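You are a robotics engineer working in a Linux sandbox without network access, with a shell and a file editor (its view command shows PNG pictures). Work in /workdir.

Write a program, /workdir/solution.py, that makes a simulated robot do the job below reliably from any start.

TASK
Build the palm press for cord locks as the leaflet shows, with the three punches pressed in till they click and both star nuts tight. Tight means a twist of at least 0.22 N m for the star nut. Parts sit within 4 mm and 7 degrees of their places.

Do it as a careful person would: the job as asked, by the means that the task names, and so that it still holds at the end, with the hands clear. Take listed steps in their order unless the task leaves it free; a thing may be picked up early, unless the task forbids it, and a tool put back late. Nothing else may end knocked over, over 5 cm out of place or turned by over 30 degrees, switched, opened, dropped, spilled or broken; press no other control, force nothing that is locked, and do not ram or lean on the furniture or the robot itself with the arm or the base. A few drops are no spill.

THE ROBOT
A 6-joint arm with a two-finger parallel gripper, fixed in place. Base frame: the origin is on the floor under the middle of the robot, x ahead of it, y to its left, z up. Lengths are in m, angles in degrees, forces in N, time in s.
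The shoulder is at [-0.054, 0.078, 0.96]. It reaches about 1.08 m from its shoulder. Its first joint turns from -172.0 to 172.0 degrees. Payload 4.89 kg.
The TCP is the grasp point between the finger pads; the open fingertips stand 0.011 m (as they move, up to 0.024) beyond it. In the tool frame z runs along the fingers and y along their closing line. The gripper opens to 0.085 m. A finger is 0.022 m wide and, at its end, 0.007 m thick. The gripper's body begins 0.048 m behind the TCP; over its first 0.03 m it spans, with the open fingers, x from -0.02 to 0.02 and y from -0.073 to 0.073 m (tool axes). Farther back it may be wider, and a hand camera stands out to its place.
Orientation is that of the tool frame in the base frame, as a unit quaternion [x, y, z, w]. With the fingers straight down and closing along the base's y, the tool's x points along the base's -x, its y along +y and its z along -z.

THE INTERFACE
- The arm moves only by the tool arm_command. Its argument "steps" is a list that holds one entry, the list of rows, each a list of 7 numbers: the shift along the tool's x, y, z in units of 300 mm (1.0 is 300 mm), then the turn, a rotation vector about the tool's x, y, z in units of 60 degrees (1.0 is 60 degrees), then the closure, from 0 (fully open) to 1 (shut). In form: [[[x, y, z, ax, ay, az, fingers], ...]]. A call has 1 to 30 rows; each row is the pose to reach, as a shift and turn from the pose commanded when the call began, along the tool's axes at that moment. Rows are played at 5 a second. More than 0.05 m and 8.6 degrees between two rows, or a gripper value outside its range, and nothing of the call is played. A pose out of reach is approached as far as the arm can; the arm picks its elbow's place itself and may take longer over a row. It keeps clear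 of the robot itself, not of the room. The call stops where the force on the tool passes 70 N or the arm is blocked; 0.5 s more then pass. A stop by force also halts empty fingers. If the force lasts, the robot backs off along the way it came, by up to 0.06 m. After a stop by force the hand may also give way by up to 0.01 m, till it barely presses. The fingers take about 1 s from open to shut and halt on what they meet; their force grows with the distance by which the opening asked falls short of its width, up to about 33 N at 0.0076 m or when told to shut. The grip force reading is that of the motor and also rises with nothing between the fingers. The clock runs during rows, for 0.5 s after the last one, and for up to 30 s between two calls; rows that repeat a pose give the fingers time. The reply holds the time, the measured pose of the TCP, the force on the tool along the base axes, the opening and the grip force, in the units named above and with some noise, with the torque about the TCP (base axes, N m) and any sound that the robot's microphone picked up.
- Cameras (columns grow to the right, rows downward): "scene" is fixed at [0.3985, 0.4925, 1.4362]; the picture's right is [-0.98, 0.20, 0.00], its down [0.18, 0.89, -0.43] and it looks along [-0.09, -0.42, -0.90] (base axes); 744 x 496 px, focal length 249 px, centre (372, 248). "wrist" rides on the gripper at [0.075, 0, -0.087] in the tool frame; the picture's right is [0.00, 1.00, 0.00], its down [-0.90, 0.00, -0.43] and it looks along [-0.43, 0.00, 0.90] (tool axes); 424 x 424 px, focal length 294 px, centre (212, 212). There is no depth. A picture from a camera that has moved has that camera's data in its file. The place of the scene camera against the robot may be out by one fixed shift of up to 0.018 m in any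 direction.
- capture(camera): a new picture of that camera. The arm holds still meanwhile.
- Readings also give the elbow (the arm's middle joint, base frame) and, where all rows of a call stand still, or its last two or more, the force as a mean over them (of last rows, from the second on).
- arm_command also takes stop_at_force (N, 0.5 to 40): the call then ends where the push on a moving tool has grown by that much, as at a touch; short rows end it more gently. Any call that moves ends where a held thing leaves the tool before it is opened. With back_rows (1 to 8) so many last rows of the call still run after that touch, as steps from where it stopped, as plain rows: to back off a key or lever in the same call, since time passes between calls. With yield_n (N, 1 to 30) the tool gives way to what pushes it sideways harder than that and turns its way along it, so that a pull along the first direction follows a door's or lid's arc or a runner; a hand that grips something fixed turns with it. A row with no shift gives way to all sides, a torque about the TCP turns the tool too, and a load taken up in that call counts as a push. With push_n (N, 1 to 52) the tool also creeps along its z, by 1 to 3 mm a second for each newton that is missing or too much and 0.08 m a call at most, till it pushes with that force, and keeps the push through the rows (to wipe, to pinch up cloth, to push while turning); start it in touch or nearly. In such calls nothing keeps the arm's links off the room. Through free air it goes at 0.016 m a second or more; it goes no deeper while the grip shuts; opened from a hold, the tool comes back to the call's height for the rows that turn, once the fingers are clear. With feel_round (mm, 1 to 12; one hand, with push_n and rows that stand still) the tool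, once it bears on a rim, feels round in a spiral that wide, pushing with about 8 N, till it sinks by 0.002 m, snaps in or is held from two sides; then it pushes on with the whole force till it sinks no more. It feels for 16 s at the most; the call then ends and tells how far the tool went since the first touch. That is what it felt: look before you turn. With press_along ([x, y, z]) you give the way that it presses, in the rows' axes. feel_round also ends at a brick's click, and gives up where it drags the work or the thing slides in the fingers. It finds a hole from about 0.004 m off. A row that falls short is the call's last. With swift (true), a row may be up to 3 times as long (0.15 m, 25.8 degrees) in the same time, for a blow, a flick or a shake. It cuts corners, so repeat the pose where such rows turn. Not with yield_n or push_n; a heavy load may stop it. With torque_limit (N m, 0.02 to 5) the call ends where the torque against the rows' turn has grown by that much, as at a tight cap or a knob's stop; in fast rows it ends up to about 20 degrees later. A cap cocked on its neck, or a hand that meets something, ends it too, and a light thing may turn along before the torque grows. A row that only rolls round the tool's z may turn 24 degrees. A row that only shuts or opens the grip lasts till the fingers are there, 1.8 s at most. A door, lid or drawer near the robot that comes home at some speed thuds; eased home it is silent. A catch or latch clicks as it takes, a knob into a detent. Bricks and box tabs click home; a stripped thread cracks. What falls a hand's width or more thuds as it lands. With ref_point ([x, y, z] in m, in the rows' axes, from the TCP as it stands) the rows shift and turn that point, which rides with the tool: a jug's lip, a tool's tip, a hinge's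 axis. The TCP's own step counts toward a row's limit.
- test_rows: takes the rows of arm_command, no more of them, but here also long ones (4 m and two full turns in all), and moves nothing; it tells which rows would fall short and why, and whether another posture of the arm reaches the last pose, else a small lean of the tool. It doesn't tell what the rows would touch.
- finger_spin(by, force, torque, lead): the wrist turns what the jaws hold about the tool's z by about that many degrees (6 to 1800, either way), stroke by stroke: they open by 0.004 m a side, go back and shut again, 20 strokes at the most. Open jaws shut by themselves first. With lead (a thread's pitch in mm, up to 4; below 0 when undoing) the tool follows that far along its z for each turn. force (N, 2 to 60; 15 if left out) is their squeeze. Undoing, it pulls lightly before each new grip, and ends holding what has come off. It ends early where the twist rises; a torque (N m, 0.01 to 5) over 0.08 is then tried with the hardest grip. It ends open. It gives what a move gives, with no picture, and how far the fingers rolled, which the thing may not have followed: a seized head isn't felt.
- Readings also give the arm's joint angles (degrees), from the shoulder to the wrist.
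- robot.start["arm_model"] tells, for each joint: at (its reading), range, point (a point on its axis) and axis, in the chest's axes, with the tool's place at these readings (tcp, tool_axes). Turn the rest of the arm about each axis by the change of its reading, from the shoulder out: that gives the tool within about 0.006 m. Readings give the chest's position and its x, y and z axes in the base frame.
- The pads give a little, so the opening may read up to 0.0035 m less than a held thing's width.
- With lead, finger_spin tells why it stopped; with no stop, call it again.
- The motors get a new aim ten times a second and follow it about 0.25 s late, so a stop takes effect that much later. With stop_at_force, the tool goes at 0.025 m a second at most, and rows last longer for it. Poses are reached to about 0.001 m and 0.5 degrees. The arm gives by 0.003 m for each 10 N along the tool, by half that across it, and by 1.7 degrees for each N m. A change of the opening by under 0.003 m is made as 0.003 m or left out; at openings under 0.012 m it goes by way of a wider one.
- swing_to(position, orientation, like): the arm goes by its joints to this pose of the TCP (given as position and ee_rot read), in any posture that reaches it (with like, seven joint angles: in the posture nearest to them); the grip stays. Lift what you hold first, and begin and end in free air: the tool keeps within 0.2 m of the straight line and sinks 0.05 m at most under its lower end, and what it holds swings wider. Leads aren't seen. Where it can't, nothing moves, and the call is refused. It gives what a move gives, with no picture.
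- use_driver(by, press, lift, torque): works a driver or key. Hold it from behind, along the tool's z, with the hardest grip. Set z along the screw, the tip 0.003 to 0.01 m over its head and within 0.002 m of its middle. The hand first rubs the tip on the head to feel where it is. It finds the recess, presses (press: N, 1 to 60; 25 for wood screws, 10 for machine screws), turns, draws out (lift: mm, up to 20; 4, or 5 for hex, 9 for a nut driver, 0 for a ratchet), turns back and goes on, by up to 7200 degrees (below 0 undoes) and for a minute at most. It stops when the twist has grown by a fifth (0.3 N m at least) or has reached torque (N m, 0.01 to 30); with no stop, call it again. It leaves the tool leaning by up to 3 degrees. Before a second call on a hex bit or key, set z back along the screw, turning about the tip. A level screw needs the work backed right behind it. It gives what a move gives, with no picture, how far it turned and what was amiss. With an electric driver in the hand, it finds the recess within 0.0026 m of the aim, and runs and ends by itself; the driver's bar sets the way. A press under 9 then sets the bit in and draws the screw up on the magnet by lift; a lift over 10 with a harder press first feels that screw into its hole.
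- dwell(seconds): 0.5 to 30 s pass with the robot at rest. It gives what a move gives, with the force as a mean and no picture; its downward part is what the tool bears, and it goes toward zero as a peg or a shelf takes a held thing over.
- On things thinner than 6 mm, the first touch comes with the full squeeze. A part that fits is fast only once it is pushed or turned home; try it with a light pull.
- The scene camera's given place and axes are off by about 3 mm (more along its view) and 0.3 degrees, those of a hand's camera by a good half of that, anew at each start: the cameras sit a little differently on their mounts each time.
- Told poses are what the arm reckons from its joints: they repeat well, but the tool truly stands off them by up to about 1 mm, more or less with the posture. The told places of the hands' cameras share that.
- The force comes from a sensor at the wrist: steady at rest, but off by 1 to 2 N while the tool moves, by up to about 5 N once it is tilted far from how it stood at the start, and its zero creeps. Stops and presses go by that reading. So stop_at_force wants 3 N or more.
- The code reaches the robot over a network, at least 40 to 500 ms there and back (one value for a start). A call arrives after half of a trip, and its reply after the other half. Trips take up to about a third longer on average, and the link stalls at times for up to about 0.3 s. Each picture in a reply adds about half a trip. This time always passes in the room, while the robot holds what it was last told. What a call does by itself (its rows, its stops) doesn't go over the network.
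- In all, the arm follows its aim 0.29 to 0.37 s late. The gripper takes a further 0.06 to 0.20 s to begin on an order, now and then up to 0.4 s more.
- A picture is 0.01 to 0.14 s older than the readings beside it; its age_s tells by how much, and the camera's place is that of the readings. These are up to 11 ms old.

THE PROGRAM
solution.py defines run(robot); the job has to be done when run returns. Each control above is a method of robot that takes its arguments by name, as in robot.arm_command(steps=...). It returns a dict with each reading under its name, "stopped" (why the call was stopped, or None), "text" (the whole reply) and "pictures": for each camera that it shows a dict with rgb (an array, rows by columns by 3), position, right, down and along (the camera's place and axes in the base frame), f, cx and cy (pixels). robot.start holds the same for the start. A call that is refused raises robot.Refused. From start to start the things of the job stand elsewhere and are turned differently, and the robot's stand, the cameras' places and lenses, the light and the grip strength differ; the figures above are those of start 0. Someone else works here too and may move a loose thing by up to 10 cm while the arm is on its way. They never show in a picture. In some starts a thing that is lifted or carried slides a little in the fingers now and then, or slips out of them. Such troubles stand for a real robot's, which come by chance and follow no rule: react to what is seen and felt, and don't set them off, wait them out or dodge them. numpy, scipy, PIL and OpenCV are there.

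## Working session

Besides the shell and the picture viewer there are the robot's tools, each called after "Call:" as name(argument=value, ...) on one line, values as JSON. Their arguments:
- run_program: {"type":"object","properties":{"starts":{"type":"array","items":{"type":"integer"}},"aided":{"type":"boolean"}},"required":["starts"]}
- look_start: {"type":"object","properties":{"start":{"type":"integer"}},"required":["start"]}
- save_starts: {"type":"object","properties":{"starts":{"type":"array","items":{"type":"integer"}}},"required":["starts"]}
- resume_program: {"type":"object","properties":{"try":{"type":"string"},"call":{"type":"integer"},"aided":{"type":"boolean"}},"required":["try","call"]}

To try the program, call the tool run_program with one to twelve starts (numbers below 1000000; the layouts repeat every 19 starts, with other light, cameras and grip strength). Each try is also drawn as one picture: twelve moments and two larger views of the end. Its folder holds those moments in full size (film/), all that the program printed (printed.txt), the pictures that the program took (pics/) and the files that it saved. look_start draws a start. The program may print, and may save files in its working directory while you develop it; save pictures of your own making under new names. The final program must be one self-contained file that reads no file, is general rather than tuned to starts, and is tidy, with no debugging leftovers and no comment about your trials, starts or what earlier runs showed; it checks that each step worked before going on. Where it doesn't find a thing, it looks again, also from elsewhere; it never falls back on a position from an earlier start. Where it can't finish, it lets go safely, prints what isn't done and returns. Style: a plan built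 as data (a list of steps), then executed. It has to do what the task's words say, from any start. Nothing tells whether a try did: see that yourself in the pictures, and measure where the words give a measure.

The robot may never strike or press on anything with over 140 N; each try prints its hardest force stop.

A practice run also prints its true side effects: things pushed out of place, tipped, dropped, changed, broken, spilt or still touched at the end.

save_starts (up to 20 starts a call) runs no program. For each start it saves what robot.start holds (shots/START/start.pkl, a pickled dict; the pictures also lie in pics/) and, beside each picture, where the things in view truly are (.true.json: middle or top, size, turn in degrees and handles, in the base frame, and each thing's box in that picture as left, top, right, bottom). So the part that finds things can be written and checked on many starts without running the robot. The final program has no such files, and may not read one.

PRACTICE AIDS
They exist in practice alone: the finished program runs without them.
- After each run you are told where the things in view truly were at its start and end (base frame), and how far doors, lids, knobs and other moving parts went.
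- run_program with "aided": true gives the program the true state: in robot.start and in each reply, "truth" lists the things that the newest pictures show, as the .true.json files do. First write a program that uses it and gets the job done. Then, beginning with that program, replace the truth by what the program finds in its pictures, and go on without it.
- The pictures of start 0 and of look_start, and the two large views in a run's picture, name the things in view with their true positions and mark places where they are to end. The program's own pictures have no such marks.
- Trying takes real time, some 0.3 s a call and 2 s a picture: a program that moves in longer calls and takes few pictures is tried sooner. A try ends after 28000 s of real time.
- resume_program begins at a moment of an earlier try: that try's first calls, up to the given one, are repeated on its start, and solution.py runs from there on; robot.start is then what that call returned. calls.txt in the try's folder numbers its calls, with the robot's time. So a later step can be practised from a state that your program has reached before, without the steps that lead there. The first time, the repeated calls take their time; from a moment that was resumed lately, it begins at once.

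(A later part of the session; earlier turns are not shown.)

```bash
cd /workdir && cat src/00_head* src/40_arm* src/80_build*
```

```text
"""Builds the palm press for cord locks in the order of its leaflet.

Lengths are in millimetres and poses are 4 x 4 matrices in the robot's base frame.
"""
import functools
import itertools
import re
from dataclasses import dataclass, field

import cv2
import numpy as np
from scipy import ndimage, sparse
from scipy.spatial.transform import Rotation

# The shades of each paint, as (share, means, spreads) of log(red / green), log(blue / green) and log brightness,
# each less that of the board's wood in the same light.
SHADES = {
    'wood': [(.55, .01, -.03, -.01, .025, .045, .13), (.4, -.03, .06, .03, .035, .05, .1),
             (.05, .02, -.03, -.5, .04, .06, .3)],
    'table': [(.95, -.35, .19, -.51, .03, .035, .1), (.05, -.34, .2, -.9, .04, .04, .22)],
    'grey': [(.84, -.24, .32, .07, .03, .035, .16), (.16, -.15, .23, -.83, .05, .06, .24)],
    'white': [(.67, -.16, .22, .39, .035, .045, .18), (.33, -.12, .17, -.28, .05, .05, .28)],
    'yellow': [(.48, -.01, -.71, .17, .035, .14, .13), (.32, -.11, -.35, .22, .05, .18, .1),
               (.2, .07, -1.04, -.4, .045, .22, .27)],
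    'green': [(.58, -.88, -.24, -.61, .14, .07, .28), (.42, -.76, -.15, -.14, .1, .06, .18)],
    'brass': [(.48, .04, -.44, -.1, .035, .07, .23), (.33, -.12, -.1, .27, .045, .18, .13),
              (.19, .2, -.73, -.85, .07, .2, .21)],
    'black': [(.6, -.2, .31, -.7, .035, .05, .36), (.2, -.2, .31, -.15, .035, .05, .25),
              (.1, .02, 0, -1.46, .07, .11, .3), (.1, -.34, .25, -1.78, .1, .07, .3)],
    'steel': [(.68, -.18, .28, -.04, .04, .05, .4), (.32, .01, .07, -.41, .1, .12, .2)],
    'red': [(.64, .53, .21, .03, .15, .04, .14), (.36, .9, .13, -.43, .16, .08, .28)],
    'blue': [(.57, -.57, .66, -.24, .09, .06, .37), (.43, -.42, .55, .03, .06, .06, .13)],
}
PAINTS = tuple(SHADES)


# ---------------------------------------------------------------- the arm

DOWN = np.diag([-1., 1, -1])
ROWS_PER_CALL = 30


class Kinematics:
    """Closed-form kinematics of the six joints, with the elbow up and the wrist outward."""

    def __init__(self, start):
        model = start['arm_model']
        point, axis = 1000 * np.array(model['point']), np.array(model['axis'])
        self.origin = 1000 * np.array(start['chest position']) + point[0]
        self.upper, self.fore = (np.linalg.norm(np.cross(point[b] - point[a], axis[1])) for a, b in ((1, 3), (3, 4)))
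        self.side = (point[5] - point[0]) @ axis[1]
        self.link = (point[5] - point[6]) @ axis[5]
        self.hand = (1000 * np.array(model['tcp']) - point[5]) @ axis[6]
        self.limits = np.radians(np.array(model['range'])[[0, 1, 3, 4, 5, 6]])

    def solve(self, T):
        """The joint angles for tool poses, and how many degrees they have to spare."""
        x, z = T[..., :3, 0], T[..., :3, 2]
        wrist = T[..., :3, 3] - self.hand * z - self.origin
        q1 = np.arctan2(wrist[..., 1], wrist[..., 0]) - np.arcsin(
            np.clip(self.side / np.hypot(wrist[..., 0], wrist[..., 1]), -1, 1))
        out = np.stack([np.cos(q1), np.sin(q1), 0 * q1], -1)
        across = np.cross(Z, out)
        back = unit(np.cross(across, z))
        end = wrist + self.link * back
        r, h = (end * out).sum(-1), end[..., 2]
        q3 = np.arccos(np.clip((r * r + h * h - self.upper ** 2 - self.fore ** 2) / (2 * self.upper * self.fore), -1, 1))
        q2 = np.arctan2(r, h) - np.arctan2(self.fore * np.sin(q3), self.upper + self.fore * np.cos(q3))
        q4 = q2 + q3 + np.arctan2(-back[..., 2], -(back * out).sum(-1))
        q5 = np.arccos(np.clip((z * across).sum(-1), -1, 1))
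        q6 = np.arctan2((np.cross(back, x) * z).sum(-1), (back * x).sum(-1))
        q = np.stack([q1, q2, q3, q4, q5, q6], -1)
        spare = np.degrees(np.minimum(q - self.limits[:, 0], self.limits[:, 1] - q)) - [2, 2, 10, 4, 20, 4]
        return q, spare.min(-1)

    def chain(self, q):
        """The tool's poses at joint angles, and balls (centres, radii) that cover the forearm and the wrist."""
        q1, q2, q3, q4, q5, q6 = (q[..., k, None] for k in range(6))
        out = np.cos(q1) * X + np.sin(q1) * Y
        across = np.cross(Z, out)
        upper, fore, back = (np.sin(a) * out + np.cos(a) * Z for a in (q2, q2 + q3, q2 + q3 - q4 - np.pi / 2))
        z = np.cos(q5) * across + np.sin(q5) * np.cross(back, across)
        x = np.cos(q6) * back + np.sin(q6) * np.cross(z, back)
        end = self.origin + self.upper * upper + self.fore * fore
        wrist = end + self.side * across - self.link * back
        centres = ([end - d * fore + 7 * across for d in (50, 100, 150, 200)]
                   + [end + d * across for d in (-20, 30, 80, self.side)]
                   + [wrist + d * back for d in (50, self.link + 35)] + [wrist + d * z for d in (-30, 15, 60, 95)])
        return pose(np.stack([x, np.cross(z, x), z], -1), wrist + self.hand * z), np.stack(centres, -2), 48

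    def sweep(self, start, goal, stride, degrees):
        """Tool poses on the way of an even turn of the joints."""
        a, b = self.solve(start)[0], self.solve(goal)[0]
        fine = self.chain(a + (b - a) * np.linspace(0, 1, 41)[:, None])[0]
        count = int(np.ceil(40 * max(step.max() / most for step, most in zip(gaps(fine[1:], fine[:-1]), (stride, degrees)))))
        return np.array([*self.chain(a + (b - a) * np.arange(1, count)[:, None] / max(count, 1))[0], goal])


class Arm:
    """Moves the tool and keeps its latest readings."""

    def __init__(self, robot):
        self.robot, self.kinematics = robot, Kinematics(robot.start)
        self.closure, self.clicks = 0., 0
        self.note(robot.start)

    def note(self, reading, aim=None):
        """Takes in a reading. Rows count from the commanded pose, which is the last aim unless the call ended early."""
        self.reading = reading
        self.tool = pose(Rotation.from_quat(reading['ee_rot']).as_matrix(), 1000 * np.array(reading['position']))
        self.opening = 1000 * reading['opening']
        self.force = np.array(reading.get('mean force') or reading['contact_force'])
        self.clicks += bool(re.search('heard.*(snap|click)', reading['text']))
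        if aim is None or reading['stopped']:
            self.aim = self.tool
        else:
            distance, degrees = gaps(aim, self.tool)
            pressing = np.linalg.norm(self.force) > 4
            self.aim = between(aim, self.tool, 0 if pressing else 1 if distance > 1.3 or degrees > .7 else .2)
        return reading['stopped']

    def play(self, poses, **options):
        """Runs through the poses, one a row. Tells why it was stopped, if it was."""
        poses = np.array(poses)
        while len(poses):
            rows = inverse(self.aim) @ poses[:ROWS_PER_CALL]
            turns = np.degrees(Rotation.from_matrix(rows[:, :3, :3]).as_rotvec())
            count = int(np.cumprod(np.linalg.norm(turns, axis=1) < 165).sum())
            rows = np.c_[rows[:, :3, 3] / 300, turns / 60, np.full(len(rows), self.closure)][:count]
            aim = None if 'push_n' in options else poses[count - 1]
            if self.note(self.robot.arm_command(steps=[rows.tolist()], **options), aim):
                return self.reading['stopped']
            poses = poses[count:]

    def line(self, goal, stride=40, rest=0, **options):
        """Goes straight to a pose and stays there for some rows."""
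        return self.play([*straight(self.aim, goal, stride), *[goal] * rest], **options)

    def set_opening(self, opening):
        """Sets the opening that the next rows ask for."""
        self.closure = float(np.clip(1 - opening / FULL_OPENING, 0, 1))

    def open_to(self, opening):
        self.set_opening(opening)
        self.play([self.aim] * 4)


def gaps(A, B):
    """The distance and the angle between poses."""
    trace = (A[..., :3, :3] * B[..., :3, :3]).sum((-1, -2))
    return np.linalg.norm(A[..., :3, 3] - B[..., :3, 3], axis=-1), np.degrees(np.arccos(np.clip(trace / 2 - .5, -1, 1)))


def straight(A, B, stride=40):
    distance, degrees = gaps(A, B)
    count = max(1, int(np.ceil(max(distance / stride, degrees / 7.5))))
    return between(A, B, np.arange(1, count + 1) / count)


# ---------------------------------------------------------------- building

TIGHT, PITCH = .3, 1.25
TOUCH = 4
ATTEMPTS = 20
# Where a part that bears on a rim feels for its hole, in units of its play: along the camera's sight, and across it.
PECKS = np.array(sorted(((1.08 * (i + j % 2 / 2), .92 * j) for i in range(-5, 6) for j in range(-3, 4)),
                        key=lambda step: np.hypot(step[0], 1.7 * step[1]))[:33])
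GUIDES = {'punch': 'ram', 'rod': 'bridge'}


class Builder:
    """Carries out the steps of the plan."""

    def __init__(self, robot):
        self.arm = Arm(robot)
        self.watcher = Watcher(self.arm)
        self.held = self.grip = self.width = None
        self.clicks_before, self.tight = 0, False

    @property
    def scene(self):
        return self.watcher.scene

    @property
    def planner(self):
        return self.watcher.planner

    def survey(self):
        self.watcher.find_work()

    def home(self, kind, at, views=(), but=()):
        """Where a part belongs: over its place on the base, or in its hole in the ram or the bridge."""
        base = self.scene.base
        guide = next((part for part in self.scene.parts if part.built and part.kind == GUIDES.get(kind)), base)
        frame = self.watcher.locate(guide, views, but) if views else guide.pose
        along = frame[:3, 0] * np.sign(frame[:3, 0] @ base.pose[:3, 0])
        height = frame[2, 3] - guide.middle[2] + base.middle[2] + SEATS[kind].home - SHAPES[kind].bottom
        level = unit(along * [1, 1, 0])
        on_axis = frame[:3, 3] + along * at + frame[:3, 2] * (guide is base) * SEATS[kind].rims[-1]
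        return pose(np.c_[level, np.cross(Z, level), Z], [*on_axis[:2], height])

    def seat(self, kind, at):
        return self.planner.seat(kind, self.home(kind, at))

    def fit(self, kind, at):
        """Brings a part of a kind to its place in the press, over as many moves as that takes."""
        self.clicks_before, self.tight, part = self.arm.clicks, False, None
        for _ in range(ATTEMPTS):
            part = part if part in self.scene.parts else self.choose(kind)
            if part is None:
                self.watcher.search_all(kind)
            elif not self.watcher.examine(part):
                self.watcher.search(part.middle)
            elif np.linalg.norm(part.middle - self.home(kind, at)[:3, 3]) < 5 and self.settle(part, at):
                return
            elif not (move := self.planner.plan(part, self.seat(kind, at))):
                self.make_room(part)
                part = None
            elif not self.pick(part, move):
                self.watcher.search(part.middle)
            elif not move.berth.entry:
                self.put_down(move.berth)
            elif self.put_in(at) and self.settle(part, at):
                return
        raise Unfinished(f'no {kind} could be brought to its place')

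    def choose(self, kind):
        """The loose part of a kind that lies in the way on the base, or else is surest to be there and has most room."""
        def promise(part):
            room = nearest(self.scene.things([part]), part.skin).mean()
            on_base = (abs(carry(inverse(self.scene.base.pose), part.middle[None])[0, :2]) < SHAPES['base'].slab[:2]).all()
            return 40 * on_base + room + 30 * min(part.merit, .5) - 10 * len(part.misses)
        return max(self.scene.loose(kind), key=promise, default=None)

    def make_room(self, part):
        """Frees a part that cannot be gripped: sets aside a loose neighbour, or else shoves the part itself."""
        arm, watcher = self.arm, self.watcher
        for other in self.scene.loose():
            if other is not part and not other.misses and other.distance(part.skin).min() < 20 and watcher.examine(other):
                berth = self.planner.rest(other, abs(other.axis[2]) < .5 and other.kind not in BARS)
                move = berth and self.planner.move(other, berth, holds(other.kind), 40)
                if move and self.pick(other, move):
                    return self.put_down(berth)
        if push := self.planner.shove(part):
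            first, last = push
            part.misses.append(first)
            arm.set_opening(0)
            if not watcher.go(shifted(first, Z * HOVER)) and not arm.line(first, 3, stop_at_force=TOUCH + 1):
                arm.line(last, 4, stop_at_force=TOUCH + 2)
            arm.line(shifted(arm.aim, 4 * unit(first[:3, 3] - last[:3, 3]) + Z * HOVER), 8)
            watcher.search(arm.tool[:3, 3])

    def pick(self, part, move):
        """Grips a part and lifts it. Tells whether it is in the hand."""
        arm, hold = self.arm, inverse(part.pose) @ move.tool
        arm.set_opening(move.opening)
        part.misses.append(move.tool)
        if self.watcher.go(backed(move.tool, HOVER)) or not self.watcher.confirm(part):
            return False
        if self.grasp(part, move, part.pose @ hold):
            rises = np.arange(24, 150, 6)
            clear = nearest(self.scene.things([part]), part.skin + Z * rises[:, None, None]).min(1) > 3
            if not arm.line(shifted(arm.aim, Z * rises[clear.argmax()]), 4, stop_at_force=15):
                part.misses.clear()
                return True
            self.let_go(part.pose)
        return False

    def grasp(self, part, move, tool):
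        """Comes down on a part and shuts the fingers. Backs off unless they then hold something of the right width."""
        arm = self.arm
        arm.set_opening(move.opening)
        if gaps(arm.aim, backed(tool, HOVER))[0] > 8:
            self.watcher.go(backed(tool, HOVER))
        arm.play([backed(tool, rise) for rise in (*np.arange(HOVER, 6, -4), 6, 4, 2, 0, 0)], stop_at_force=TOUCH + 1)
        if gaps(arm.tool, tool)[0] < move.hold.leeway:
            arm.open_to(0)
            if abs(arm.opening - move.hold.width) < 3.5:
                part.pose = tool @ inverse(move.hold.tool)
                reached = tool if gaps(arm.tool, tool)[0] < 1.5 else arm.tool
                self.held, self.grip, self.width = part, inverse(reached) @ part.pose, move.hold.width
                return True
            arm.open_to(move.opening)
        arm.line(backed(arm.aim, HOVER), 10)
        return False

    def dropped(self):
        """Whether the part has slipped out. If so, it is looked for."""
        arm, part = self.arm, self.held
        if arm.reading['stopped']:
            arm.play([arm.aim] * 2)
        if arm.opening > self.width / 3:
            return False
        self.held = None
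        self.scene.parts.remove(part)
        arm.line(shifted(arm.aim, Z * 20), 10)
        arm.open_to(self.width + 8)
        self.watcher.search((arm.tool @ self.grip)[:3, 3])
        return True

    def hover(self, berth):
        """Carries the held part over a berth and looks at how it is held. Gives its place, its rise and the views."""
        part = self.held
        for _ in range(3):
            _, place, rise = self.planner.leave(part, self.grip, self.width, berth, 60)
            if place is None:
                break
            load = carry(self.grip, part.shape.skin[::4])
            inward = place[:3, 1] * np.sign(place[:3, 1] @ (self.arm.kinematics.origin - place[:3, 3]))
            views, before = [], self.grip
            for aside in (inward * 50, 0) if part.kind in BARS and berth.entry else (0,):
                stopped = self.watcher.go(shifted(place, aside + Z * (berth.entry + 17)) @ inverse(before), [part], load)
                if self.dropped():
                    return None
                views.append(self.watcher.shoot())
            self.grip = self.watcher.in_hand(part, before, views[-1])
            part.pose = views[-1].tool @ self.grip
            distance, degrees = gaps(before, self.grip)
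            if not stopped and distance < 3 and degrees < 5:
                return place, rise, views

    def let_go(self, resting):
        """Opens the fingers and draws them off the part, which then rests at the given pose."""
        arm = self.arm
        self.held.pose, self.held = resting, None
        arm.open_to(self.width + 8)
        arm.line(backed(arm.aim, HOVER), 8)

    def put_down(self, *berths):
        """Sets the held part on the ground, at the first of the berths that it can reach."""
        for berth in filter(None, berths):
            if self.held and (found := self.hover(berth)):
                place, rise, _ = found
                heights = [12, 8, 5, *np.arange(3, rise - 2, -1)]
                self.arm.play([shifted(place, Z * h) @ inverse(self.grip) for h in heights], stop_at_force=TOUCH)
                if not self.dropped():
                    self.let_go(place)
        if self.held:
            self.set_aside()

    def set_aside(self):
        """Lowers the held part onto free ground, whichever way it is held."""
        arm, part = self.arm, self.held
        spot = next((point for _, point in self.planner.free_spots(part, 1)), part.middle)
        tool = pose(swing(arm.aim[:3, 2], -Z) @ arm.aim[:3, :3], spot)
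        load = carry(self.grip, part.shape.skin[::4])
        tool = shifted(tool, Z * max(load[:, 2].max(), fingertip(self.width)))
        self.watcher.go(shifted(tool, Z * 20), [part], load)
        if not self.dropped():
            arm.line(shifted(tool, -Z * 5), 2, stop_at_force=TOUCH)
            self.let_go(arm.tool @ self.grip)

    def put_in(self, at):
        """Takes the held part to the press and lets go of it there. Tells whether it went in."""
        part, kind, tried = self.held, self.held.kind, []
        for _ in range(3):
            usual = self.home(kind, at)
            found = self.hover(self.seat(kind, at))
            if not found or any(gaps(self.grip, grip)[0] < .7 for grip in tried):
                break
            place, rise, views = found
            tried.append(self.grip)
            if self.lower(self.home(kind, at, views) @ inverse(usual) @ place, rise):
                if kind == 'nut':
                    self.spin()
                self.let_go(place)
                return True
            if not self.held:
                return False
        if self.held:
            self.put_down(*(self.planner.rest(part, lying) for lying in (kind in TOP_HEAVY, kind not in BARS)))
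        return False

    def lower(self, place, rise):
        """Lowers the held part past its rims, feeling for the hole where it bears on one. Tells whether it is caught."""
        arm, kind = self.arm, self.held.kind
        seat, underside = SEATS[kind], Z[None] * SHAPES[kind].bottom
        rims, lowest = np.array([*seat.rims, seat.home]), seat.home + rise - 1
        floor = carry(place, underside)[0, 2] - seat.home
        across = unit(arm.aim[:3, 1] * [1, 1, 0])

        def height():
            return carry(arm.tool @ self.grip, underside)[0, 2] - floor

        count, deepest, centre = 0, np.inf, np.zeros(3)
        while count < len(PECKS):
            twisted = place @ pose(turn(Z, (0, .35, -.35)[count % 3] * (kind in BARS)))
            aside = centre + seat.play * PECKS[count] @ [np.cross(across, Z), across]
            heights = [min(height() + 2.2 * (count > 0), rims[0] + 10)]
            while heights[-1] > lowest:
                heights.append(max(lowest, heights[-1] - np.clip(abs(heights[-1] - rims).min() - 1.5, .8, 4.5)))
            tools = [shifted(twisted, aside + Z * (h - seat.home)) @ inverse(self.grip) for h in heights]
            arm.play([shifted(arm.aim, Z * 2.2), tools[0], *tools] if count else tools, stop_at_force=TOUCH)
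            if self.dropped():
                return False
            if height() < seat.caught:
                return True
            count += 1
            if height() < deepest - 2.5:
                on_rim = abs(height() - rims).min() < 2.5 or height() > rims[0]
                centre = aside if on_rim else ((arm.tool @ self.grip) - place)[:3, 3] * [1, 1, 0]
                count, deepest = int(on_rim), height()
        arm.line(shifted(arm.aim, Z * (rims[0] + 16 - height())), 4, stop_at_force=15)
        return False

    def inspect(self, part, at):
        """Looks for a part along its way into the press. Gives how far it is from its place, if it is there at all."""
        seat, home = SEATS[part.kind], self.home(part.kind, at)
        part.pose = home
        views = self.watcher.close_views(part, .8 * self.scene.base.pose[:3, 1])
        self.watcher.follow_base(views, [part])
        home, fits = self.home(part.kind, at, views, [part]), []
        for rise in np.arange(0, seat.rims[0] - seat.home + 15, 28):
            part.pose = shifted(home, Z * rise)
            fits.append(refit(part, views, self.scene))
            if fits[-1].merit > SURE_MERIT:
                break
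        best = max(fits, key=lambda fit: fit.merit)
        part.pose, part.merit = self.home(part.kind, at) @ inverse(home) @ best.pose, best.merit
        if part.merit > LEAST_MERIT and np.linalg.norm((best.middle - home[:3, 3])[:2]) < 3.6 and angle(part.axis, Z) < 7:
            return best.middle[2] - home[2, 3]

    def settle(self, part, at):
        """Checks that a part sits in its place, and helps a bush or a nut the rest of the way."""
        for _ in range(4):
            rise = self.inspect(part, at)
            if rise is not None and abs(rise) < SEATS[part.kind].slack and (part.kind != 'nut' or self.tight):
                part.pose, part.built = levelled(part.pose), True
                return True
            if rise is None or part.kind not in ('bush', 'nut') or rise > 14:
                return False
            if part.kind == 'bush':
                self.centre_ram()
            elif self.grasp_in_place(part, at):
                if self.tight:
                    self.arm.note(self.arm.robot.finger_spin(by=-360, force=15, lead=-PITCH))
                self.spin()
                self.let_go(part.pose)
        return False

    def grasp_in_place(self, part, at):
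        move = self.planner.move(part, self.seat(part.kind, at), seat_holds(part.kind), 30)
        return move and self.grasp(part, move, move.tool)

    def centre_ram(self):
        """Moves the ram about on its springs, so that a bush that stands on it drops into its hole."""
        ram = next(part for part in self.scene.parts if part.kind == 'ram')
        if self.inspect(ram, 0) is not None and self.grasp_in_place(ram, 0):
            home = self.home('ram', 0)
            home = home @ pose(turn(Z, 180 * (home[:3, 0] @ ram.pose[:3, 0] < 0)), Z * (ram.middle[2] - home[2, 3]))
            rounds = np.linspace(0, 3, 40)
            spiral = pose(p=turn(Z, 360 * rounds) @ X * rounds[:, None] * .5)
            self.arm.play(home @ [np.eye(4), *spiral, np.eye(4), np.eye(4)] @ inverse(self.grip), stop_at_force=TOUCH + 2)
            self.let_go(home)

    def spin(self):
        """Turns the nut between the fingers down its stud, till it has twice in a row withstood the twist."""
        stops = []
        while len(stops) < 8 and stops[-2:] != [True, True]:
            stopped = self.arm.note(self.arm.robot.finger_spin(by=1800, force=15, torque=TIGHT, lead=PITCH))
            stops.append('torque' in (stopped or ''))
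            if stopped and not stops[-1]:
                break
        self.tight = stops[-2:] == [True, True]

    def press(self, at):
        """Pushes a punch down with the shut fingertips, harder and harder till it clicks."""
        arm = self.arm
        punch = min((part for part in self.scene.parts if part.built and part.kind == 'punch'),
                    key=lambda part: np.linalg.norm(part.middle - self.home('punch', at)[:3, 3]))
        tools = pose(turn(Z, np.arange(0, 360, 15)) @ DOWN, punch.middle + Z * (punch.shape.top + fingertip(0)))
        cost = self.planner.strain(tools) + self.planner.crowding(shifted(tools, -Z * 5), 0, [punch])
        tool = tools[(cost + gaps(tools, arm.aim)[1] / 200).argmin()]
        for _ in range(3):
            if arm.clicks > self.clicks_before:
                return
            arm.set_opening(0)
            self.watcher.go(shifted(tool, Z * 15))
            arm.line(shifted(tool, -Z * 4), 1.5, stop_at_force=TOUCH)
            for force in (20, 32, 43, 52):
                if arm.clicks == self.clicks_before:
                    arm.play([arm.aim] * 10, push_n=force)
            arm.line(shifted(tool, Z * 35), 6, 2)
        if arm.clicks == self.clicks_before:
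            raise Unfinished('a punch does not click')

    def stand_clear(self):
        """Puts down whatever is held and lifts the hand well away from the work."""
        if self.held:
            self.set_aside()
        if self.scene:
            self.watcher.go(self.planner.raised(self.arm.aim, self.scene.table + 300))


PLAN = [
    ('find the base and the parts', Builder.survey),
    *[('put a nest cup into its pocket', Builder.fit, 'cup', at) for at in (0, -NEST, NEST)],
    *[('put a stop collar onto its post', Builder.fit, 'collar', at) for at in (-POST, POST)],
    *[('put a die spring onto its post', Builder.fit, 'spring', at) for at in (-POST, POST)],
    ('lay the ram onto the springs', Builder.fit, 'ram', 0),
    *[('put a guide bush into the ram', Builder.fit, 'bush', at) for at in (-POST, POST)],
    *[step for at in (0, -NEST, NEST) for step in (('put a punch into the ram', Builder.fit, 'punch', at),
                                                   ('press that punch till it clicks', Builder.press, at))],
    ('lay the bridge onto the posts', Builder.fit, 'bridge', 0),
    *[('screw a star nut tight', Builder.fit, 'nut', at) for at in (-POST, POST)],
    ('put the push rod through the bridge', Builder.fit, 'rod', 0),
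]


def run(robot):
    builder, steps = Builder(robot), list(PLAN)
    try:
        while steps:
            _, action, *details = steps[0]
            action(builder, *details)
            steps.pop(0)
        print('The press is built.')
    except (Unfinished, robot.Refused) as reason:
        print(f'Stopped: {reason}. Not done: ' + '; '.join(step[0] for step in steps))
    builder.stand_clear()
```

```bash
cd /workdir && cat src/50_scene* src/55_find* src/70_watch*
```

```text
# ---------------------------------------------------------------- the scene

KIT = {'ram': 1, 'bridge': 1, 'rod': 1, 'spring': 2, 'cup': 3, 'collar': 2, 'bush': 2, 'nut': 2, 'punch': 3}
BARS = ('ram', 'bridge')
REVERSIBLE = ('collar', 'spring', 'ram', 'bridge')
RACK_ON_BOARD = pose(p=(-245, -70, 0))
# The arm keeps out of the corner of the room behind this point of the board's frame, where a door stands open.
DOOR_CORNER = np.array([-510, 370, 0])


@dataclass(eq=False)
class Thing:
    kind: str
    pose: np.ndarray
    merit: float = 1.
    built: bool = False
    views: list = field(default_factory=list)
    misses: list = field(default_factory=list)

    @property
    def shape(self):
        return SHAPES[self.kind]

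    @property
    def middle(self):
        return self.pose[:3, 3]

    @property
    def axis(self):
        return self.pose[:3, 2]

    @property
    def skin(self):
        return carry(self.pose, self.shape.skin)

    def distance(self, points, within=25):
        """The distance of points from the thing, or `within` where they are clearly farther."""
        corners = carry(self.pose, self.shape.corners)
        low, high = corners.min(0) - within, corners.max(0) + within
        result = np.full(points.shape[:-1], within, np.float32)
        near = np.logical_and.reduce([(points[..., k] > low[k]) & (points[..., k] < high[k]) for k in range(3)])
        if near.any():
            result[near] = self.shape.distance(carry(inverse(self.pose).astype(np.float32), points[near]))
        return result


def nearest(things, points, radii=0.):
    """The gap between balls and the nearest of the things, up to 20 mm."""
    within = 20 + np.max(radii)
    low, high = np.array([(points[..., k].min(), points[..., k].max()) for k in range(3)]).T
    gap = np.full(points.shape[:-1], within, np.float32)
    for thing in things:
        if np.linalg.norm(thing.middle.clip(low, high) - thing.middle) < thing.shape.reach + within:
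            gap = np.minimum(gap, thing.distance(points, within))
    return np.minimum(gap - radii, 20)


class Scene:
    """The board with its rack and base, the parts that were found, and the room that other things take."""

    CELL = 8.
    SPAN = 640.

    def __init__(self, board, rack, base):
        self.board, self.rack, self.base = board, rack, base
        self.parts = []
        self.on_table = self.bulky = self.clutter = None

    @property
    def centre(self):
        return self.board.middle - Z * BOARD_THICKNESS

    @property
    def table(self):
        return self.centre[2]

    def things(self, but=()):
        return [thing for thing in (self.rack, self.base, *self.parts) if thing not in but]

    def loose(self, kind=None):
        return [part for part in self.parts if not part.built and kind in (None, part.kind)]

    def missing(self):
        """How many parts of each kind are not accounted for."""
        counts = {kind: count - sum(part.kind == kind for part in self.parts) for kind, count in KIT.items()}
        return {kind: count for kind, count in counts.items() if count}

    def screens(self, but=()):
        return [(thing.shape, thing.pose) for thing in self.things(but) if thing.built]

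    def ground(self, points, radii=0.):
        """The gap between balls and the table or the board."""
        return np.minimum(points[..., 2] - radii - self.table, nearest([self.board], points, radii))

    def door_distance(self, points):
        local = carry(inverse(self.board.pose), points) - DOOR_CORNER
        return outside(local[..., 0], -local[..., 1])

    def distance(self, points, but=()):
        return np.minimum(self.ground(points), nearest(self.things(but), points))

    def _cells(self, points):
        cells = np.round((points - self.centre + [self.SPAN, self.SPAN, 0]) / self.CELL).astype(int)
        return tuple(np.moveaxis(np.clip(cells, 0, np.array(self.clutter.shape) - 1), -1, 0))

    def clutter_distance(self, points):
        above = np.maximum(points[..., 2] - self.table - self.CELL * self.clutter.shape[2], 0)
        return np.maximum(self.clutter[self._cells(points)], np.where(above > 0, above, -np.inf))

    def over_table(self, points):
        return self.on_table[self._cells(points)[:2]]

    def crowded(self, points):
        """Whether points lie over something much larger than a part."""
        return self.bulky[self._cells(points)[:2]]

    def carve(self, views):
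        """Maps the other things: what stands where no view sees through to the table or the board."""
        ground = grid(self.centre, self.SPAN, self.CELL)
        levels = np.arange(40) * self.CELL
        clear = np.zeros(ground.shape[:2] + levels.shape, bool)
        for view in views:
            bare = ((view.paint[0] > 128) | (view.paint[1] > 128)) * view.past_hand
            bare = cv2.erode(bare, np.ones((3, 3)))
            for k, level in enumerate(levels[levels < view.eye[2] - self.table - 40]):
                clear[..., k] |= view.read(bare, view.project(ground + Z * (level + 2))) > 0
        green = gather(views, ground)[PAINTS.index('table')] > .6
        patches, count = ndimage.label(ndimage.binary_opening(green, iterations=2))
        green = np.isin(patches, np.nonzero(np.bincount(patches.ravel())[1:] > 150)[0] + 1)
        hull = cv2.convexHull(np.argwhere(green)[:, ::-1].astype(np.int32))
        self.on_table = cv2.fillConvexPoly(np.zeros(green.shape, np.uint8), hull, 1) > 0
        known = np.min([nearest([self.board, *self.things()], ground + Z * level) for level in (8, 22)], 0) < 12
        taken = ndimage.binary_opening(~clear[..., 0] & self.on_table & ~known, np.ones((3, 3)))
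        self.bulky = ndimage.binary_dilation(ndimage.binary_opening(taken, np.ones((8, 8))))
        solid = np.logical_and.accumulate(~clear, -1) & taken[..., None]
        solid[0, 0, -1] = True
        beyond, within = (ndimage.distance_transform_edt(cells).astype(np.float32) for cells in (~solid, solid))
        self.clutter = self.CELL * (beyond - within + solid - .5)


def gather(views, points):
    """For each paint, its mean odds at the points over the views that show them."""
    total, weight = 0, 1e-3
    for view in views:
        pixels = view.project(points)
        share = view.read(view.trust, pixels) * np.float32(300 / (view.eye[2] - points[0, 0, 2])) ** 2
        total, weight = total + share * np.array([view.read(layer, pixels) for layer in view.paint]), weight + share
    return (total / weight / 255).astype(np.float32)


# ---------------------------------------------------------------- finding things

USUAL_TABLE = 750.
LEAST_MERIT = .22


def blobs(odds, against, points, shape):
    """The places (contrast, point, yaw) where a shape's slab, or else a disc, has most odds and least against it around."""
    step = points[1, 0, 0] - points[0, 0, 0]
    half = shape.slab[:2] if shape.slab else (shape.radius,)
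    rim = 12 + max(half) / 12
    around = grid(np.zeros(3), step * np.ceil((np.linalg.norm(half) + rim) / step), step)
    yaws = np.arange(0, 180, 6. if shape.slab else 180.)
    contrast = []
    for yaw in yaws:
        local = abs(around @ turn(Z, yaw))
        gap = outside(local[..., 0] - half[0], local[..., 1] - half[1]) if shape.slab else np.hypot(
            local[..., 0], local[..., 1]) - shape.radius
        inner, outer = gap < 0, (gap > 4) & (gap < rim)
        contrast.append(cv2.filter2D(odds, -1, inner / inner.sum()) - cv2.filter2D(against, -1, outer / outer.sum()))
    best, which = np.max(contrast, 0), np.argmax(contrast, 0)
    tops = np.argwhere((best == ndimage.maximum_filter(best, 2 * int(min(half) / step * .6) + 1)) & (best > .05))
    return sorted(((best[i, j], points[i, j], yaws[which[i, j]]) for i, j in tops), key=lambda top: -top[0])[:40]


def attitudes(kind, yaw=0):
    """Rotations that cover all the ways in which a part may lie."""
    if kind in BARS:
        angles = [(yaw + more, pitch, roll) for more in (-2.4, -.8, .8, 2.4) for pitch in range(-40, 41, 4)
                  for roll in ((-44, -22, -11, 0, 11, 22, 44, 90) if abs(pitch) < 5 else (0,))]
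        return Rotation.from_euler('ZYX', angles, degrees=True).as_matrix()
    step = 11.25 if kind == 'rod' else 22.5
    tilts = np.arange(0, 91 if kind in (*REVERSIBLE, 'rod') else 181, step)
    angles = [(bearing, tilt, spin - bearing) for tilt in tilts for spin in ((0, 20, 40) if kind == 'nut' else (0,))
              for bearing in spread(0, 360, .7 * step / (np.sin(np.radians(tilt)) + 1e-3))]
    return Rotation.from_euler('ZYZ', angles, degrees=True).as_matrix()


def nearest_views(views, point, count=4):
    return sorted((view for view in views if view.shows(point)), key=lambda view: np.linalg.norm(view.eye - point))[:count]


def at_rest(shape, poses, scene, but, slack):
    """How likely (0 to 1) a part is to lie so: it must touch something, and should not be about to topple."""
    skin = carry(poses, np.r_[shape.skin[::3], shape.creases])
    gaps = scene.distance(skin, but)
    least = gaps.min(1)
    spans = (skin - poses[:, None, :3, 3]) @ (turn(Z, np.arange(0, 360, 45)) @ X).T
    overhang = -np.where((gaps < least[:, None] + 2)[..., None], spans, -99).max(1).min(1)
    return np.interp(overhang, [1, 9], [1, .7]) / (1 + (np.maximum(abs(least) - 1, 0) / slack) ** 2)


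def best_fit(kind, guesses, views, scene, but=(), thorough=False):
    """Refines guesses at a part's pose, and gives the one that goes best with the views and rests on something."""
    shape = SHAPES[kind]
    screens = scene.screens(but)
    poses, fit = scan(shape, guesses, views, screens=screens)
    order = np.argsort(-fit)
    poses = np.r_[poses[order[:40]], guesses[order[:30 if kind in BARS else 120]]] if thorough else poses[order[:12]]
    for reaches, keep in (((2.5, 2, 1.5), 8 if thorough else 3), ((1.5, 1, 1, 1), 1)):
        poses = refine(shape, poses, views, reaches, screens=screens)
        share, evidence, painted = judge(shape, poses, views, screens=screens)
        likely = np.minimum(1, .25 + painted) * at_rest(shape, poses, scene, but, 4 * reaches[-1])
        best = np.argsort(-evidence * likely)[:keep]
        poses, merit = poses[best], (share * likely)[best]
    if kind in REVERSIBLE and poses[0, 2, 2] < 0:
        poses = poses @ pose(turn(X, 180))
    return Thing(kind, poses[0], merit[0])


def refit(part, views, scene, thorough=True):
    """The best fit of a part's kind about where the part is thought to be."""
    shape = part.shape
    turns = attitudes(part.kind, np.degrees(np.arctan2(part.pose[1, 0], part.pose[0, 0])))
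    guesses = pose(turns, carry(part.pose, shape.mark[None]) - turns @ shape.mark)
    return best_fit(part.kind, guesses, views, scene, [part], thorough)


def overlap(a, b):
    """The share of the smaller thing's skin that lies well inside the other."""
    a, b = sorted((a, b), key=lambda thing: thing.shape.reach)
    inside = b.shape.distance(carry(inverse(b.pose), a.skin), solid=not b.shape.slab) < -1
    return max(inside.mean(), float(np.linalg.norm(a.middle - b.middle) < 7))


def find_parts(wanted, views, scene, centre, span, heights=(20,)):
    """Looks in a square of the table for the wanted numbers of parts, and adds those it finds to the scene.

    Gives the points, the likeliest first, that have the paint of a part that is still wanted.
    """
    maps = [(points, gather(views, points)) for points in (
        grid([*centre[:2], scene.table + height], span, 4) for height in (*heights, *[84] * ('rod' in wanted)))]
    found, hints = [], []
    for kind, count in wanted.items():
        shape = SHAPES[kind]
        places = []
        for points, odds in maps if kind == 'rod' else maps[:len(heights)]:
            own = odds[PAINTS.index(shape.paint)] * scene.over_table(points)
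            ground = np.maximum(odds[:2].sum(0), nearest(scene.things(), points) < 8)
            against = .6 * own + .4 * (1 - np.minimum(ground, 1))
            places += blobs(own * (1 - .6 * scene.crowded(points) * (kind not in BARS)), against, points, shape)
        places = [place for place in sorted(places, key=lambda place: -place[0])
                  if all(part.distance(place[1]) > 3 for part in scene.parts if part.shape.paint == shape.paint)]
        hints += [(contrast, point, kind) for contrast, point, _ in places]
        places = places[:(2 + count + 4 * (shape.paint in ('black', 'brass'))) * (1 if kind in BARS else 2)]
        for _, point, yaw in places:
            near = nearest_views(views, point)
            if len(near) > 1:
                turns = attitudes(kind, yaw)
                found.append(best_fit(kind, pose(turns, point - turns @ shape.mark), near, scene))
                found[-1].merit *= 1 - .4 * scene.crowded(found[-1].skin).mean() * (kind not in BARS)
    wanted = dict(wanted)
    for part in sorted(found, key=lambda part: -part.merit):
        if part.merit > LEAST_MERIT and wanted[part.kind] and all(overlap(part, other) < .08 for other in scene.parts):
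            scene.parts.append(part)
            wanted[part.kind] -= 1
    return [point for _, point, kind in sorted(hints, key=lambda hint: -hint[0])
            if wanted[kind] and all(part.distance(point) > 3 for part in scene.parts)]


def find_board(views):
    """Finds the board as a patch that is not table, then the base in its middle and the rack at one end."""
    points = grid([600, 0, USUAL_TABLE + BOARD_THICKNESS], 900, 10)
    seen = np.any([view.shows(points) for view in views], 0)
    odds = np.where(seen, 1 - gather(views, points)[PAINTS.index('table')], .5)
    for _, point, yaw in blobs(odds, odds, points, SHAPES['board'])[:3]:
        ray = (point - views[0].eye) / (point - views[0].eye)[2]
        guesses = np.array([pose(turn(Z, yaw), point + ray * rise) for rise in range(-60, 61, 15)])
        level = np.diag([0, 0, 0, 1e8, 1e8, 0])
        boards = refine(SHAPES['board'], guesses, views, (30, 20, 12, 8, 5, 3), level)
        bases = refine(SHAPES['base'], boards, views, (8, 5, 3, 2), level)
        share = judge(SHAPES['base'], bases, views)[0]
        if share.max() > .3:
            base = bases[share.argmax()]
            ways = np.array([base, base @ pose(turn(Z, 180))])
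            racks = refine(SHAPES['rack'], ways @ RACK_ON_BOARD, views, (6, 4, 3, 2), level + np.diag([0, 0, 99, 0, 0, 0]))
            way = judge(SHAPES['rack'], racks, views)[0].argmax()
            return Scene(Thing('board', ways[way].copy()), Thing('rack', racks[way], built=True), Thing('base', ways[way], built=True))


# ---------------------------------------------------------------- looking

# Where to look for the board: the bearing from the robot, and the hand's roll.
OVERVIEWS = ((20, -20), (20, 60), (8, 20), (45, 20), (30, -60), (70, 0))
# Where to look for the parts: along the board, away from the robot, and the hand's roll.
STATIONS = ((330, -70, 0), (110, -70, 80), (-110, -70, -80), (-330, -70, 0),
            (-330, 130, -30), (-110, 130, 30), (110, 130, -30), (330, 130, 30))
# How high above the table a part that has fallen may lie.
HEIGHTS = (20, 55, 90, 150)
FAIR_MERIT, SURE_MERIT = .3, .42
PRESS_STIFFNESS = np.diag([3, 3, 3, 4e5, 4e5, 1e4])
FIRMLY_HELD = np.diag([1, 1, 80, 1e5, 2e5, 3e4])
LOOSELY_HELD = np.diag([1, 1, 1, 1e5, 1e3, 3e4])


class Unfinished(Exception):
    """The job cannot go on."""


class Watcher:
    """Takes the pictures and keeps the scene true to them."""

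    def __init__(self, arm):
        self.arm, self.camera = arm, Camera()
        self.lens = inverse(arm.tool) @ camera_pose(arm.reading['pictures']['wrist'])
        self.scene = self.planner = None
        self.surveys, self.followed = 0, []

    def shoot(self):
        arm = self.arm
        picture = arm.robot.capture(camera='wrist')['pictures']['wrist']
        return View(picture, camera_pose(picture) @ inverse(self.lens), arm.opening, self.camera)

    def go(self, goal, but=(), load=None):
        """Travels to a tool pose and comes to rest there. Tells why it was stopped, if it was."""
        arm = self.arm
        opening = max(arm.opening, FULL_OPENING * (1 - arm.closure))
        return arm.play([*self.planner.route(arm.aim, goal, opening, but, load), goal, goal])

    def look(self, target, distance, **wishes):
        """A list with the best view of a point, empty if there is none to be had."""
        goal = self.planner.viewpoint(target, distance, self.lens, self.arm.aim, self.arm.opening, **wishes)
        if goal is None:
            return []
        self.go(goal)
        return [self.shoot()]

    def look_around(self, target, distance, leans, but=()):
        """Views of a point from well apart, each leaning from the vertical by one of the level vectors."""
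        views, eye = [], carry(self.arm.tool, self.lens[None, :3, 3])[0]
        for lean in sorted(leans, key=lambda lean: lean @ (target - eye)):
            views += self.look(target, distance, toward=Z + lean, apart=[view.eye - target for view in views], but=but)
        return views

    def find_work(self):
        """Finds the board, learns how the camera sits, and finds the parts."""
        arm, views = self.arm, []
        for bearing, roll in OVERVIEWS:
            target = turn(Z, bearing) @ [720, 0, USUAL_TABLE]
            goal = aimed(turn(Z, bearing + roll) @ DOWN, self.lens, target, 600)
            arm.play([*arm.kinematics.sweep(arm.aim, goal, 44, 7.5), goal])
            views.append(self.shoot())
            self.scene = scene = find_board(views) if len(views) > 1 else None
            if scene:
                break
        else:
            raise Unfinished('the board with the press base is nowhere in sight')
        self.planner = Planner(scene, arm.kinematics)
        scene.carve(views)
        near = self.survey()
        calibrate([(thing.shape, thing.pose) for thing in scene.things()], near, self.camera.mount, (5, 4, 3, 2, 1.5, 1) * 3)
        scene.board.pose = levelled(scene.base.pose)
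        views += near
        scene.carve(views)
        near += self.close_views(scene.base, .8 * scene.base.pose[:3, 1])
        self.take_stock(views, scene.centre, 520)
        calibrate([(thing.shape, thing.pose) for thing in scene.things() if thing.merit > .5], near, self.camera.mount)
        scene.base.pose, scene.rack.pose, scene.board.pose = map(levelled, (scene.base.pose, scene.rack.pose, scene.base.pose))
        self.take_stock(views, scene.centre, 520)
        scene.carve(views)

    def survey(self):
        """Views that cover the board and its surroundings, each time from other directions."""
        centre, across = self.scene.centre, self.scene.board.pose[:3, 1]
        outward = across * np.sign(across @ (centre - self.arm.kinematics.origin))
        toward = Z + .45 * (self.surveys > 0) * turn(Z, 110 * self.surveys) @ outward
        self.surveys += 1
        return [view for along, away, roll in STATIONS for view in self.look(
            centre + along * np.cross(Z, outward) + away * outward, 360, toward=toward, facing=turn(Z, roll) @ -outward)]

    def take_stock(self, views, centre, span, heights=(20,)):
        """Checks the loose parts that the views show and looks for the missing ones. Gives points that hint at more."""
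        scene = self.scene
        for part in scene.loose():
            near = nearest_views(views, part.middle)
            if len(near) > 1 and np.linalg.norm(part.middle - centre) < 1.5 * span:
                self.update(part, near, LEAST_MERIT, thorough=len(near) < 3)
        return find_parts(scene.missing(), views, scene, centre, span, heights) if scene.missing() else []

    def update(self, part, views, least, thorough=True):
        """Fits a part anew, and forgets it if the views do not show it there."""
        fresh = refit(part, views, self.scene, thorough) if views else Thing(part.kind, part.pose, 0)
        part.pose, part.merit = fresh.pose, fresh.merit
        if part.merit < least:
            self.scene.parts.remove(part)
        return part.merit >= least

    def search(self, point):
        """Takes stock around a point."""
        point = np.r_[point[:2], self.scene.table + 20]
        views = self.look_around(point, 300, .4 * turn(Z, np.arange(3) * 120 + 70 * self.surveys) @ X)
        self.take_stock(views, point, 170, HEIGHTS)

    def search_all(self, kind):
        """Takes stock of the whole table, then follows up new hints till a part of a kind turns up."""
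        count = len(self.followed)
        for hint in self.take_stock(self.survey(), self.scene.centre, 600, HEIGHTS):
            if self.scene.loose(kind) or len(self.followed) > count + 2:
                break
            if all(np.linalg.norm((hint - point)[:2]) > 60 for point in self.followed[-12:]):
                self.followed.append(hint)
                self.search(hint)

    def close_views(self, part, lean):
        """Two views of a part from opposite sides."""
        return self.look_around(part.middle, 150 + 1.2 * part.shape.reach, (lean, -lean), [part])

    def examine(self, part):
        """Looks closely at a loose part, at both its ends if it lies, and from more sides if in doubt or if a grip on
        it has failed. Tells whether it is there."""
        lying = abs(part.axis[2]) < .8 and part.kind not in BARS
        lean = .6 * unit(part.axis * [1, 1, 0] if lying else np.cross(Z, part.middle - self.arm.kinematics.origin))
        part.views = self.close_views(part, lean)
        if not self.update(part, part.views, .15):
            return False
        if part.merit > SURE_MERIT and not part.misses:
            return True
        part.views += self.close_views(part, np.cross(Z, lean))
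        return self.update(part, part.views, FAIR_MERIT)

    def confirm(self, part):
        """Takes a last look at a part from above it. Tells whether it still lies there."""
        view, screens = self.shoot(), self.scene.screens([part])
        poses = refine(part.shape, part.pose[None], [*part.views, view], (1.5, 1, 1), screens=screens)
        share, _, painted = judge(part.shape, poses, [view], screens=screens)
        part.pose, part.views = poses[0], []
        tilt = angle(part.axis, Z)
        for steady in (0, 180, *LYING_TILTS[part.kind]):
            if abs(tilt - steady) < 4.5 and part.kind not in BARS:
                part.pose = pose(turn(np.cross(Z, part.axis), steady - tilt) @ part.pose[:3, :3], part.middle)
        return share[0] * min(1, .25 + painted[0]) > .2

    def in_hand(self, part, grip, view):
        """The pose of the held part in the tool frame. It is taken to have slid only where the view clearly says so."""
        axes = np.kron(np.eye(2), view.tool[:3, :3])
        options = {'held': True, 'screens': self.scene.screens([part])}

        def fit(guesses, stiffness):
            poses = view.tool @ guesses
            for reaches, keep in (((3, 2), 10), ((1.5, 1, 1, 1), 1)):
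                poses = refine(part.shape, poses, [view], reaches, axes @ stiffness @ axes.T, **options)
                share, evidence, painted = judge(part.shape, poses, [view], **options)
                order = np.argsort(-evidence * (.25 + painted))[:keep]
                poses, share = poses[order], share[order]
            return inverse(view.tool) @ poses[0], share[0]

        firm, firm_share = fit(grip[None], FIRMLY_HELD)
        if firm_share > min(.6, .75 * part.merit):
            return firm
        slides = np.array([pose(turn(Y, pitch), [x, 0, z]) for pitch in range(-60, 61, 10)
                           for x, z in itertools.product(range(-12, 13, 4), repeat=2)])
        pivot = pose(p=Z * (fingertip(self.arm.opening) - 6))
        loose, loose_share = fit(pivot @ slides @ inverse(pivot) @ grip, LOOSELY_HELD)
        outlines = view.project(carry(view.tool @ np.array([firm, loose]), part.shape.creases))
        distinct = np.linalg.norm(outlines[0] - outlines[1], axis=-1).mean() > 2.5
        return loose if distinct and loose_share > max(firm_share + .13, .4) else firm

    def locate(self, guide, views, but=()):
        """The pose of a piece of the press as these views have it, so that the arm's own error drops out."""
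        screens = [(thing.shape, thing.pose) for thing in self.scene.things([guide, *but])
                   if np.linalg.norm(thing.middle - self.scene.base.middle) < 220]
        return refine(guide.shape, guide.pose[None], views, (2.5, 2, 1.5, 1, 1), PRESS_STIFFNESS, screens=screens)[0]

    def follow_base(self, views, but):
        """Keeps up with the base, and with what is built on it, should it have been pushed."""
        base = self.scene.base
        seen = levelled(self.locate(base, views, but))
        seen[2, 3] = base.middle[2]
        motion = seen @ inverse(base.pose)
        for thing in (base, *(part for part in self.scene.parts if part.built)):
            thing.pose = motion @ thing.pose


def levelled(T):
    return pose(swing(T[:3, 2], Z) @ T[:3, :3], T[:3, 3])
```

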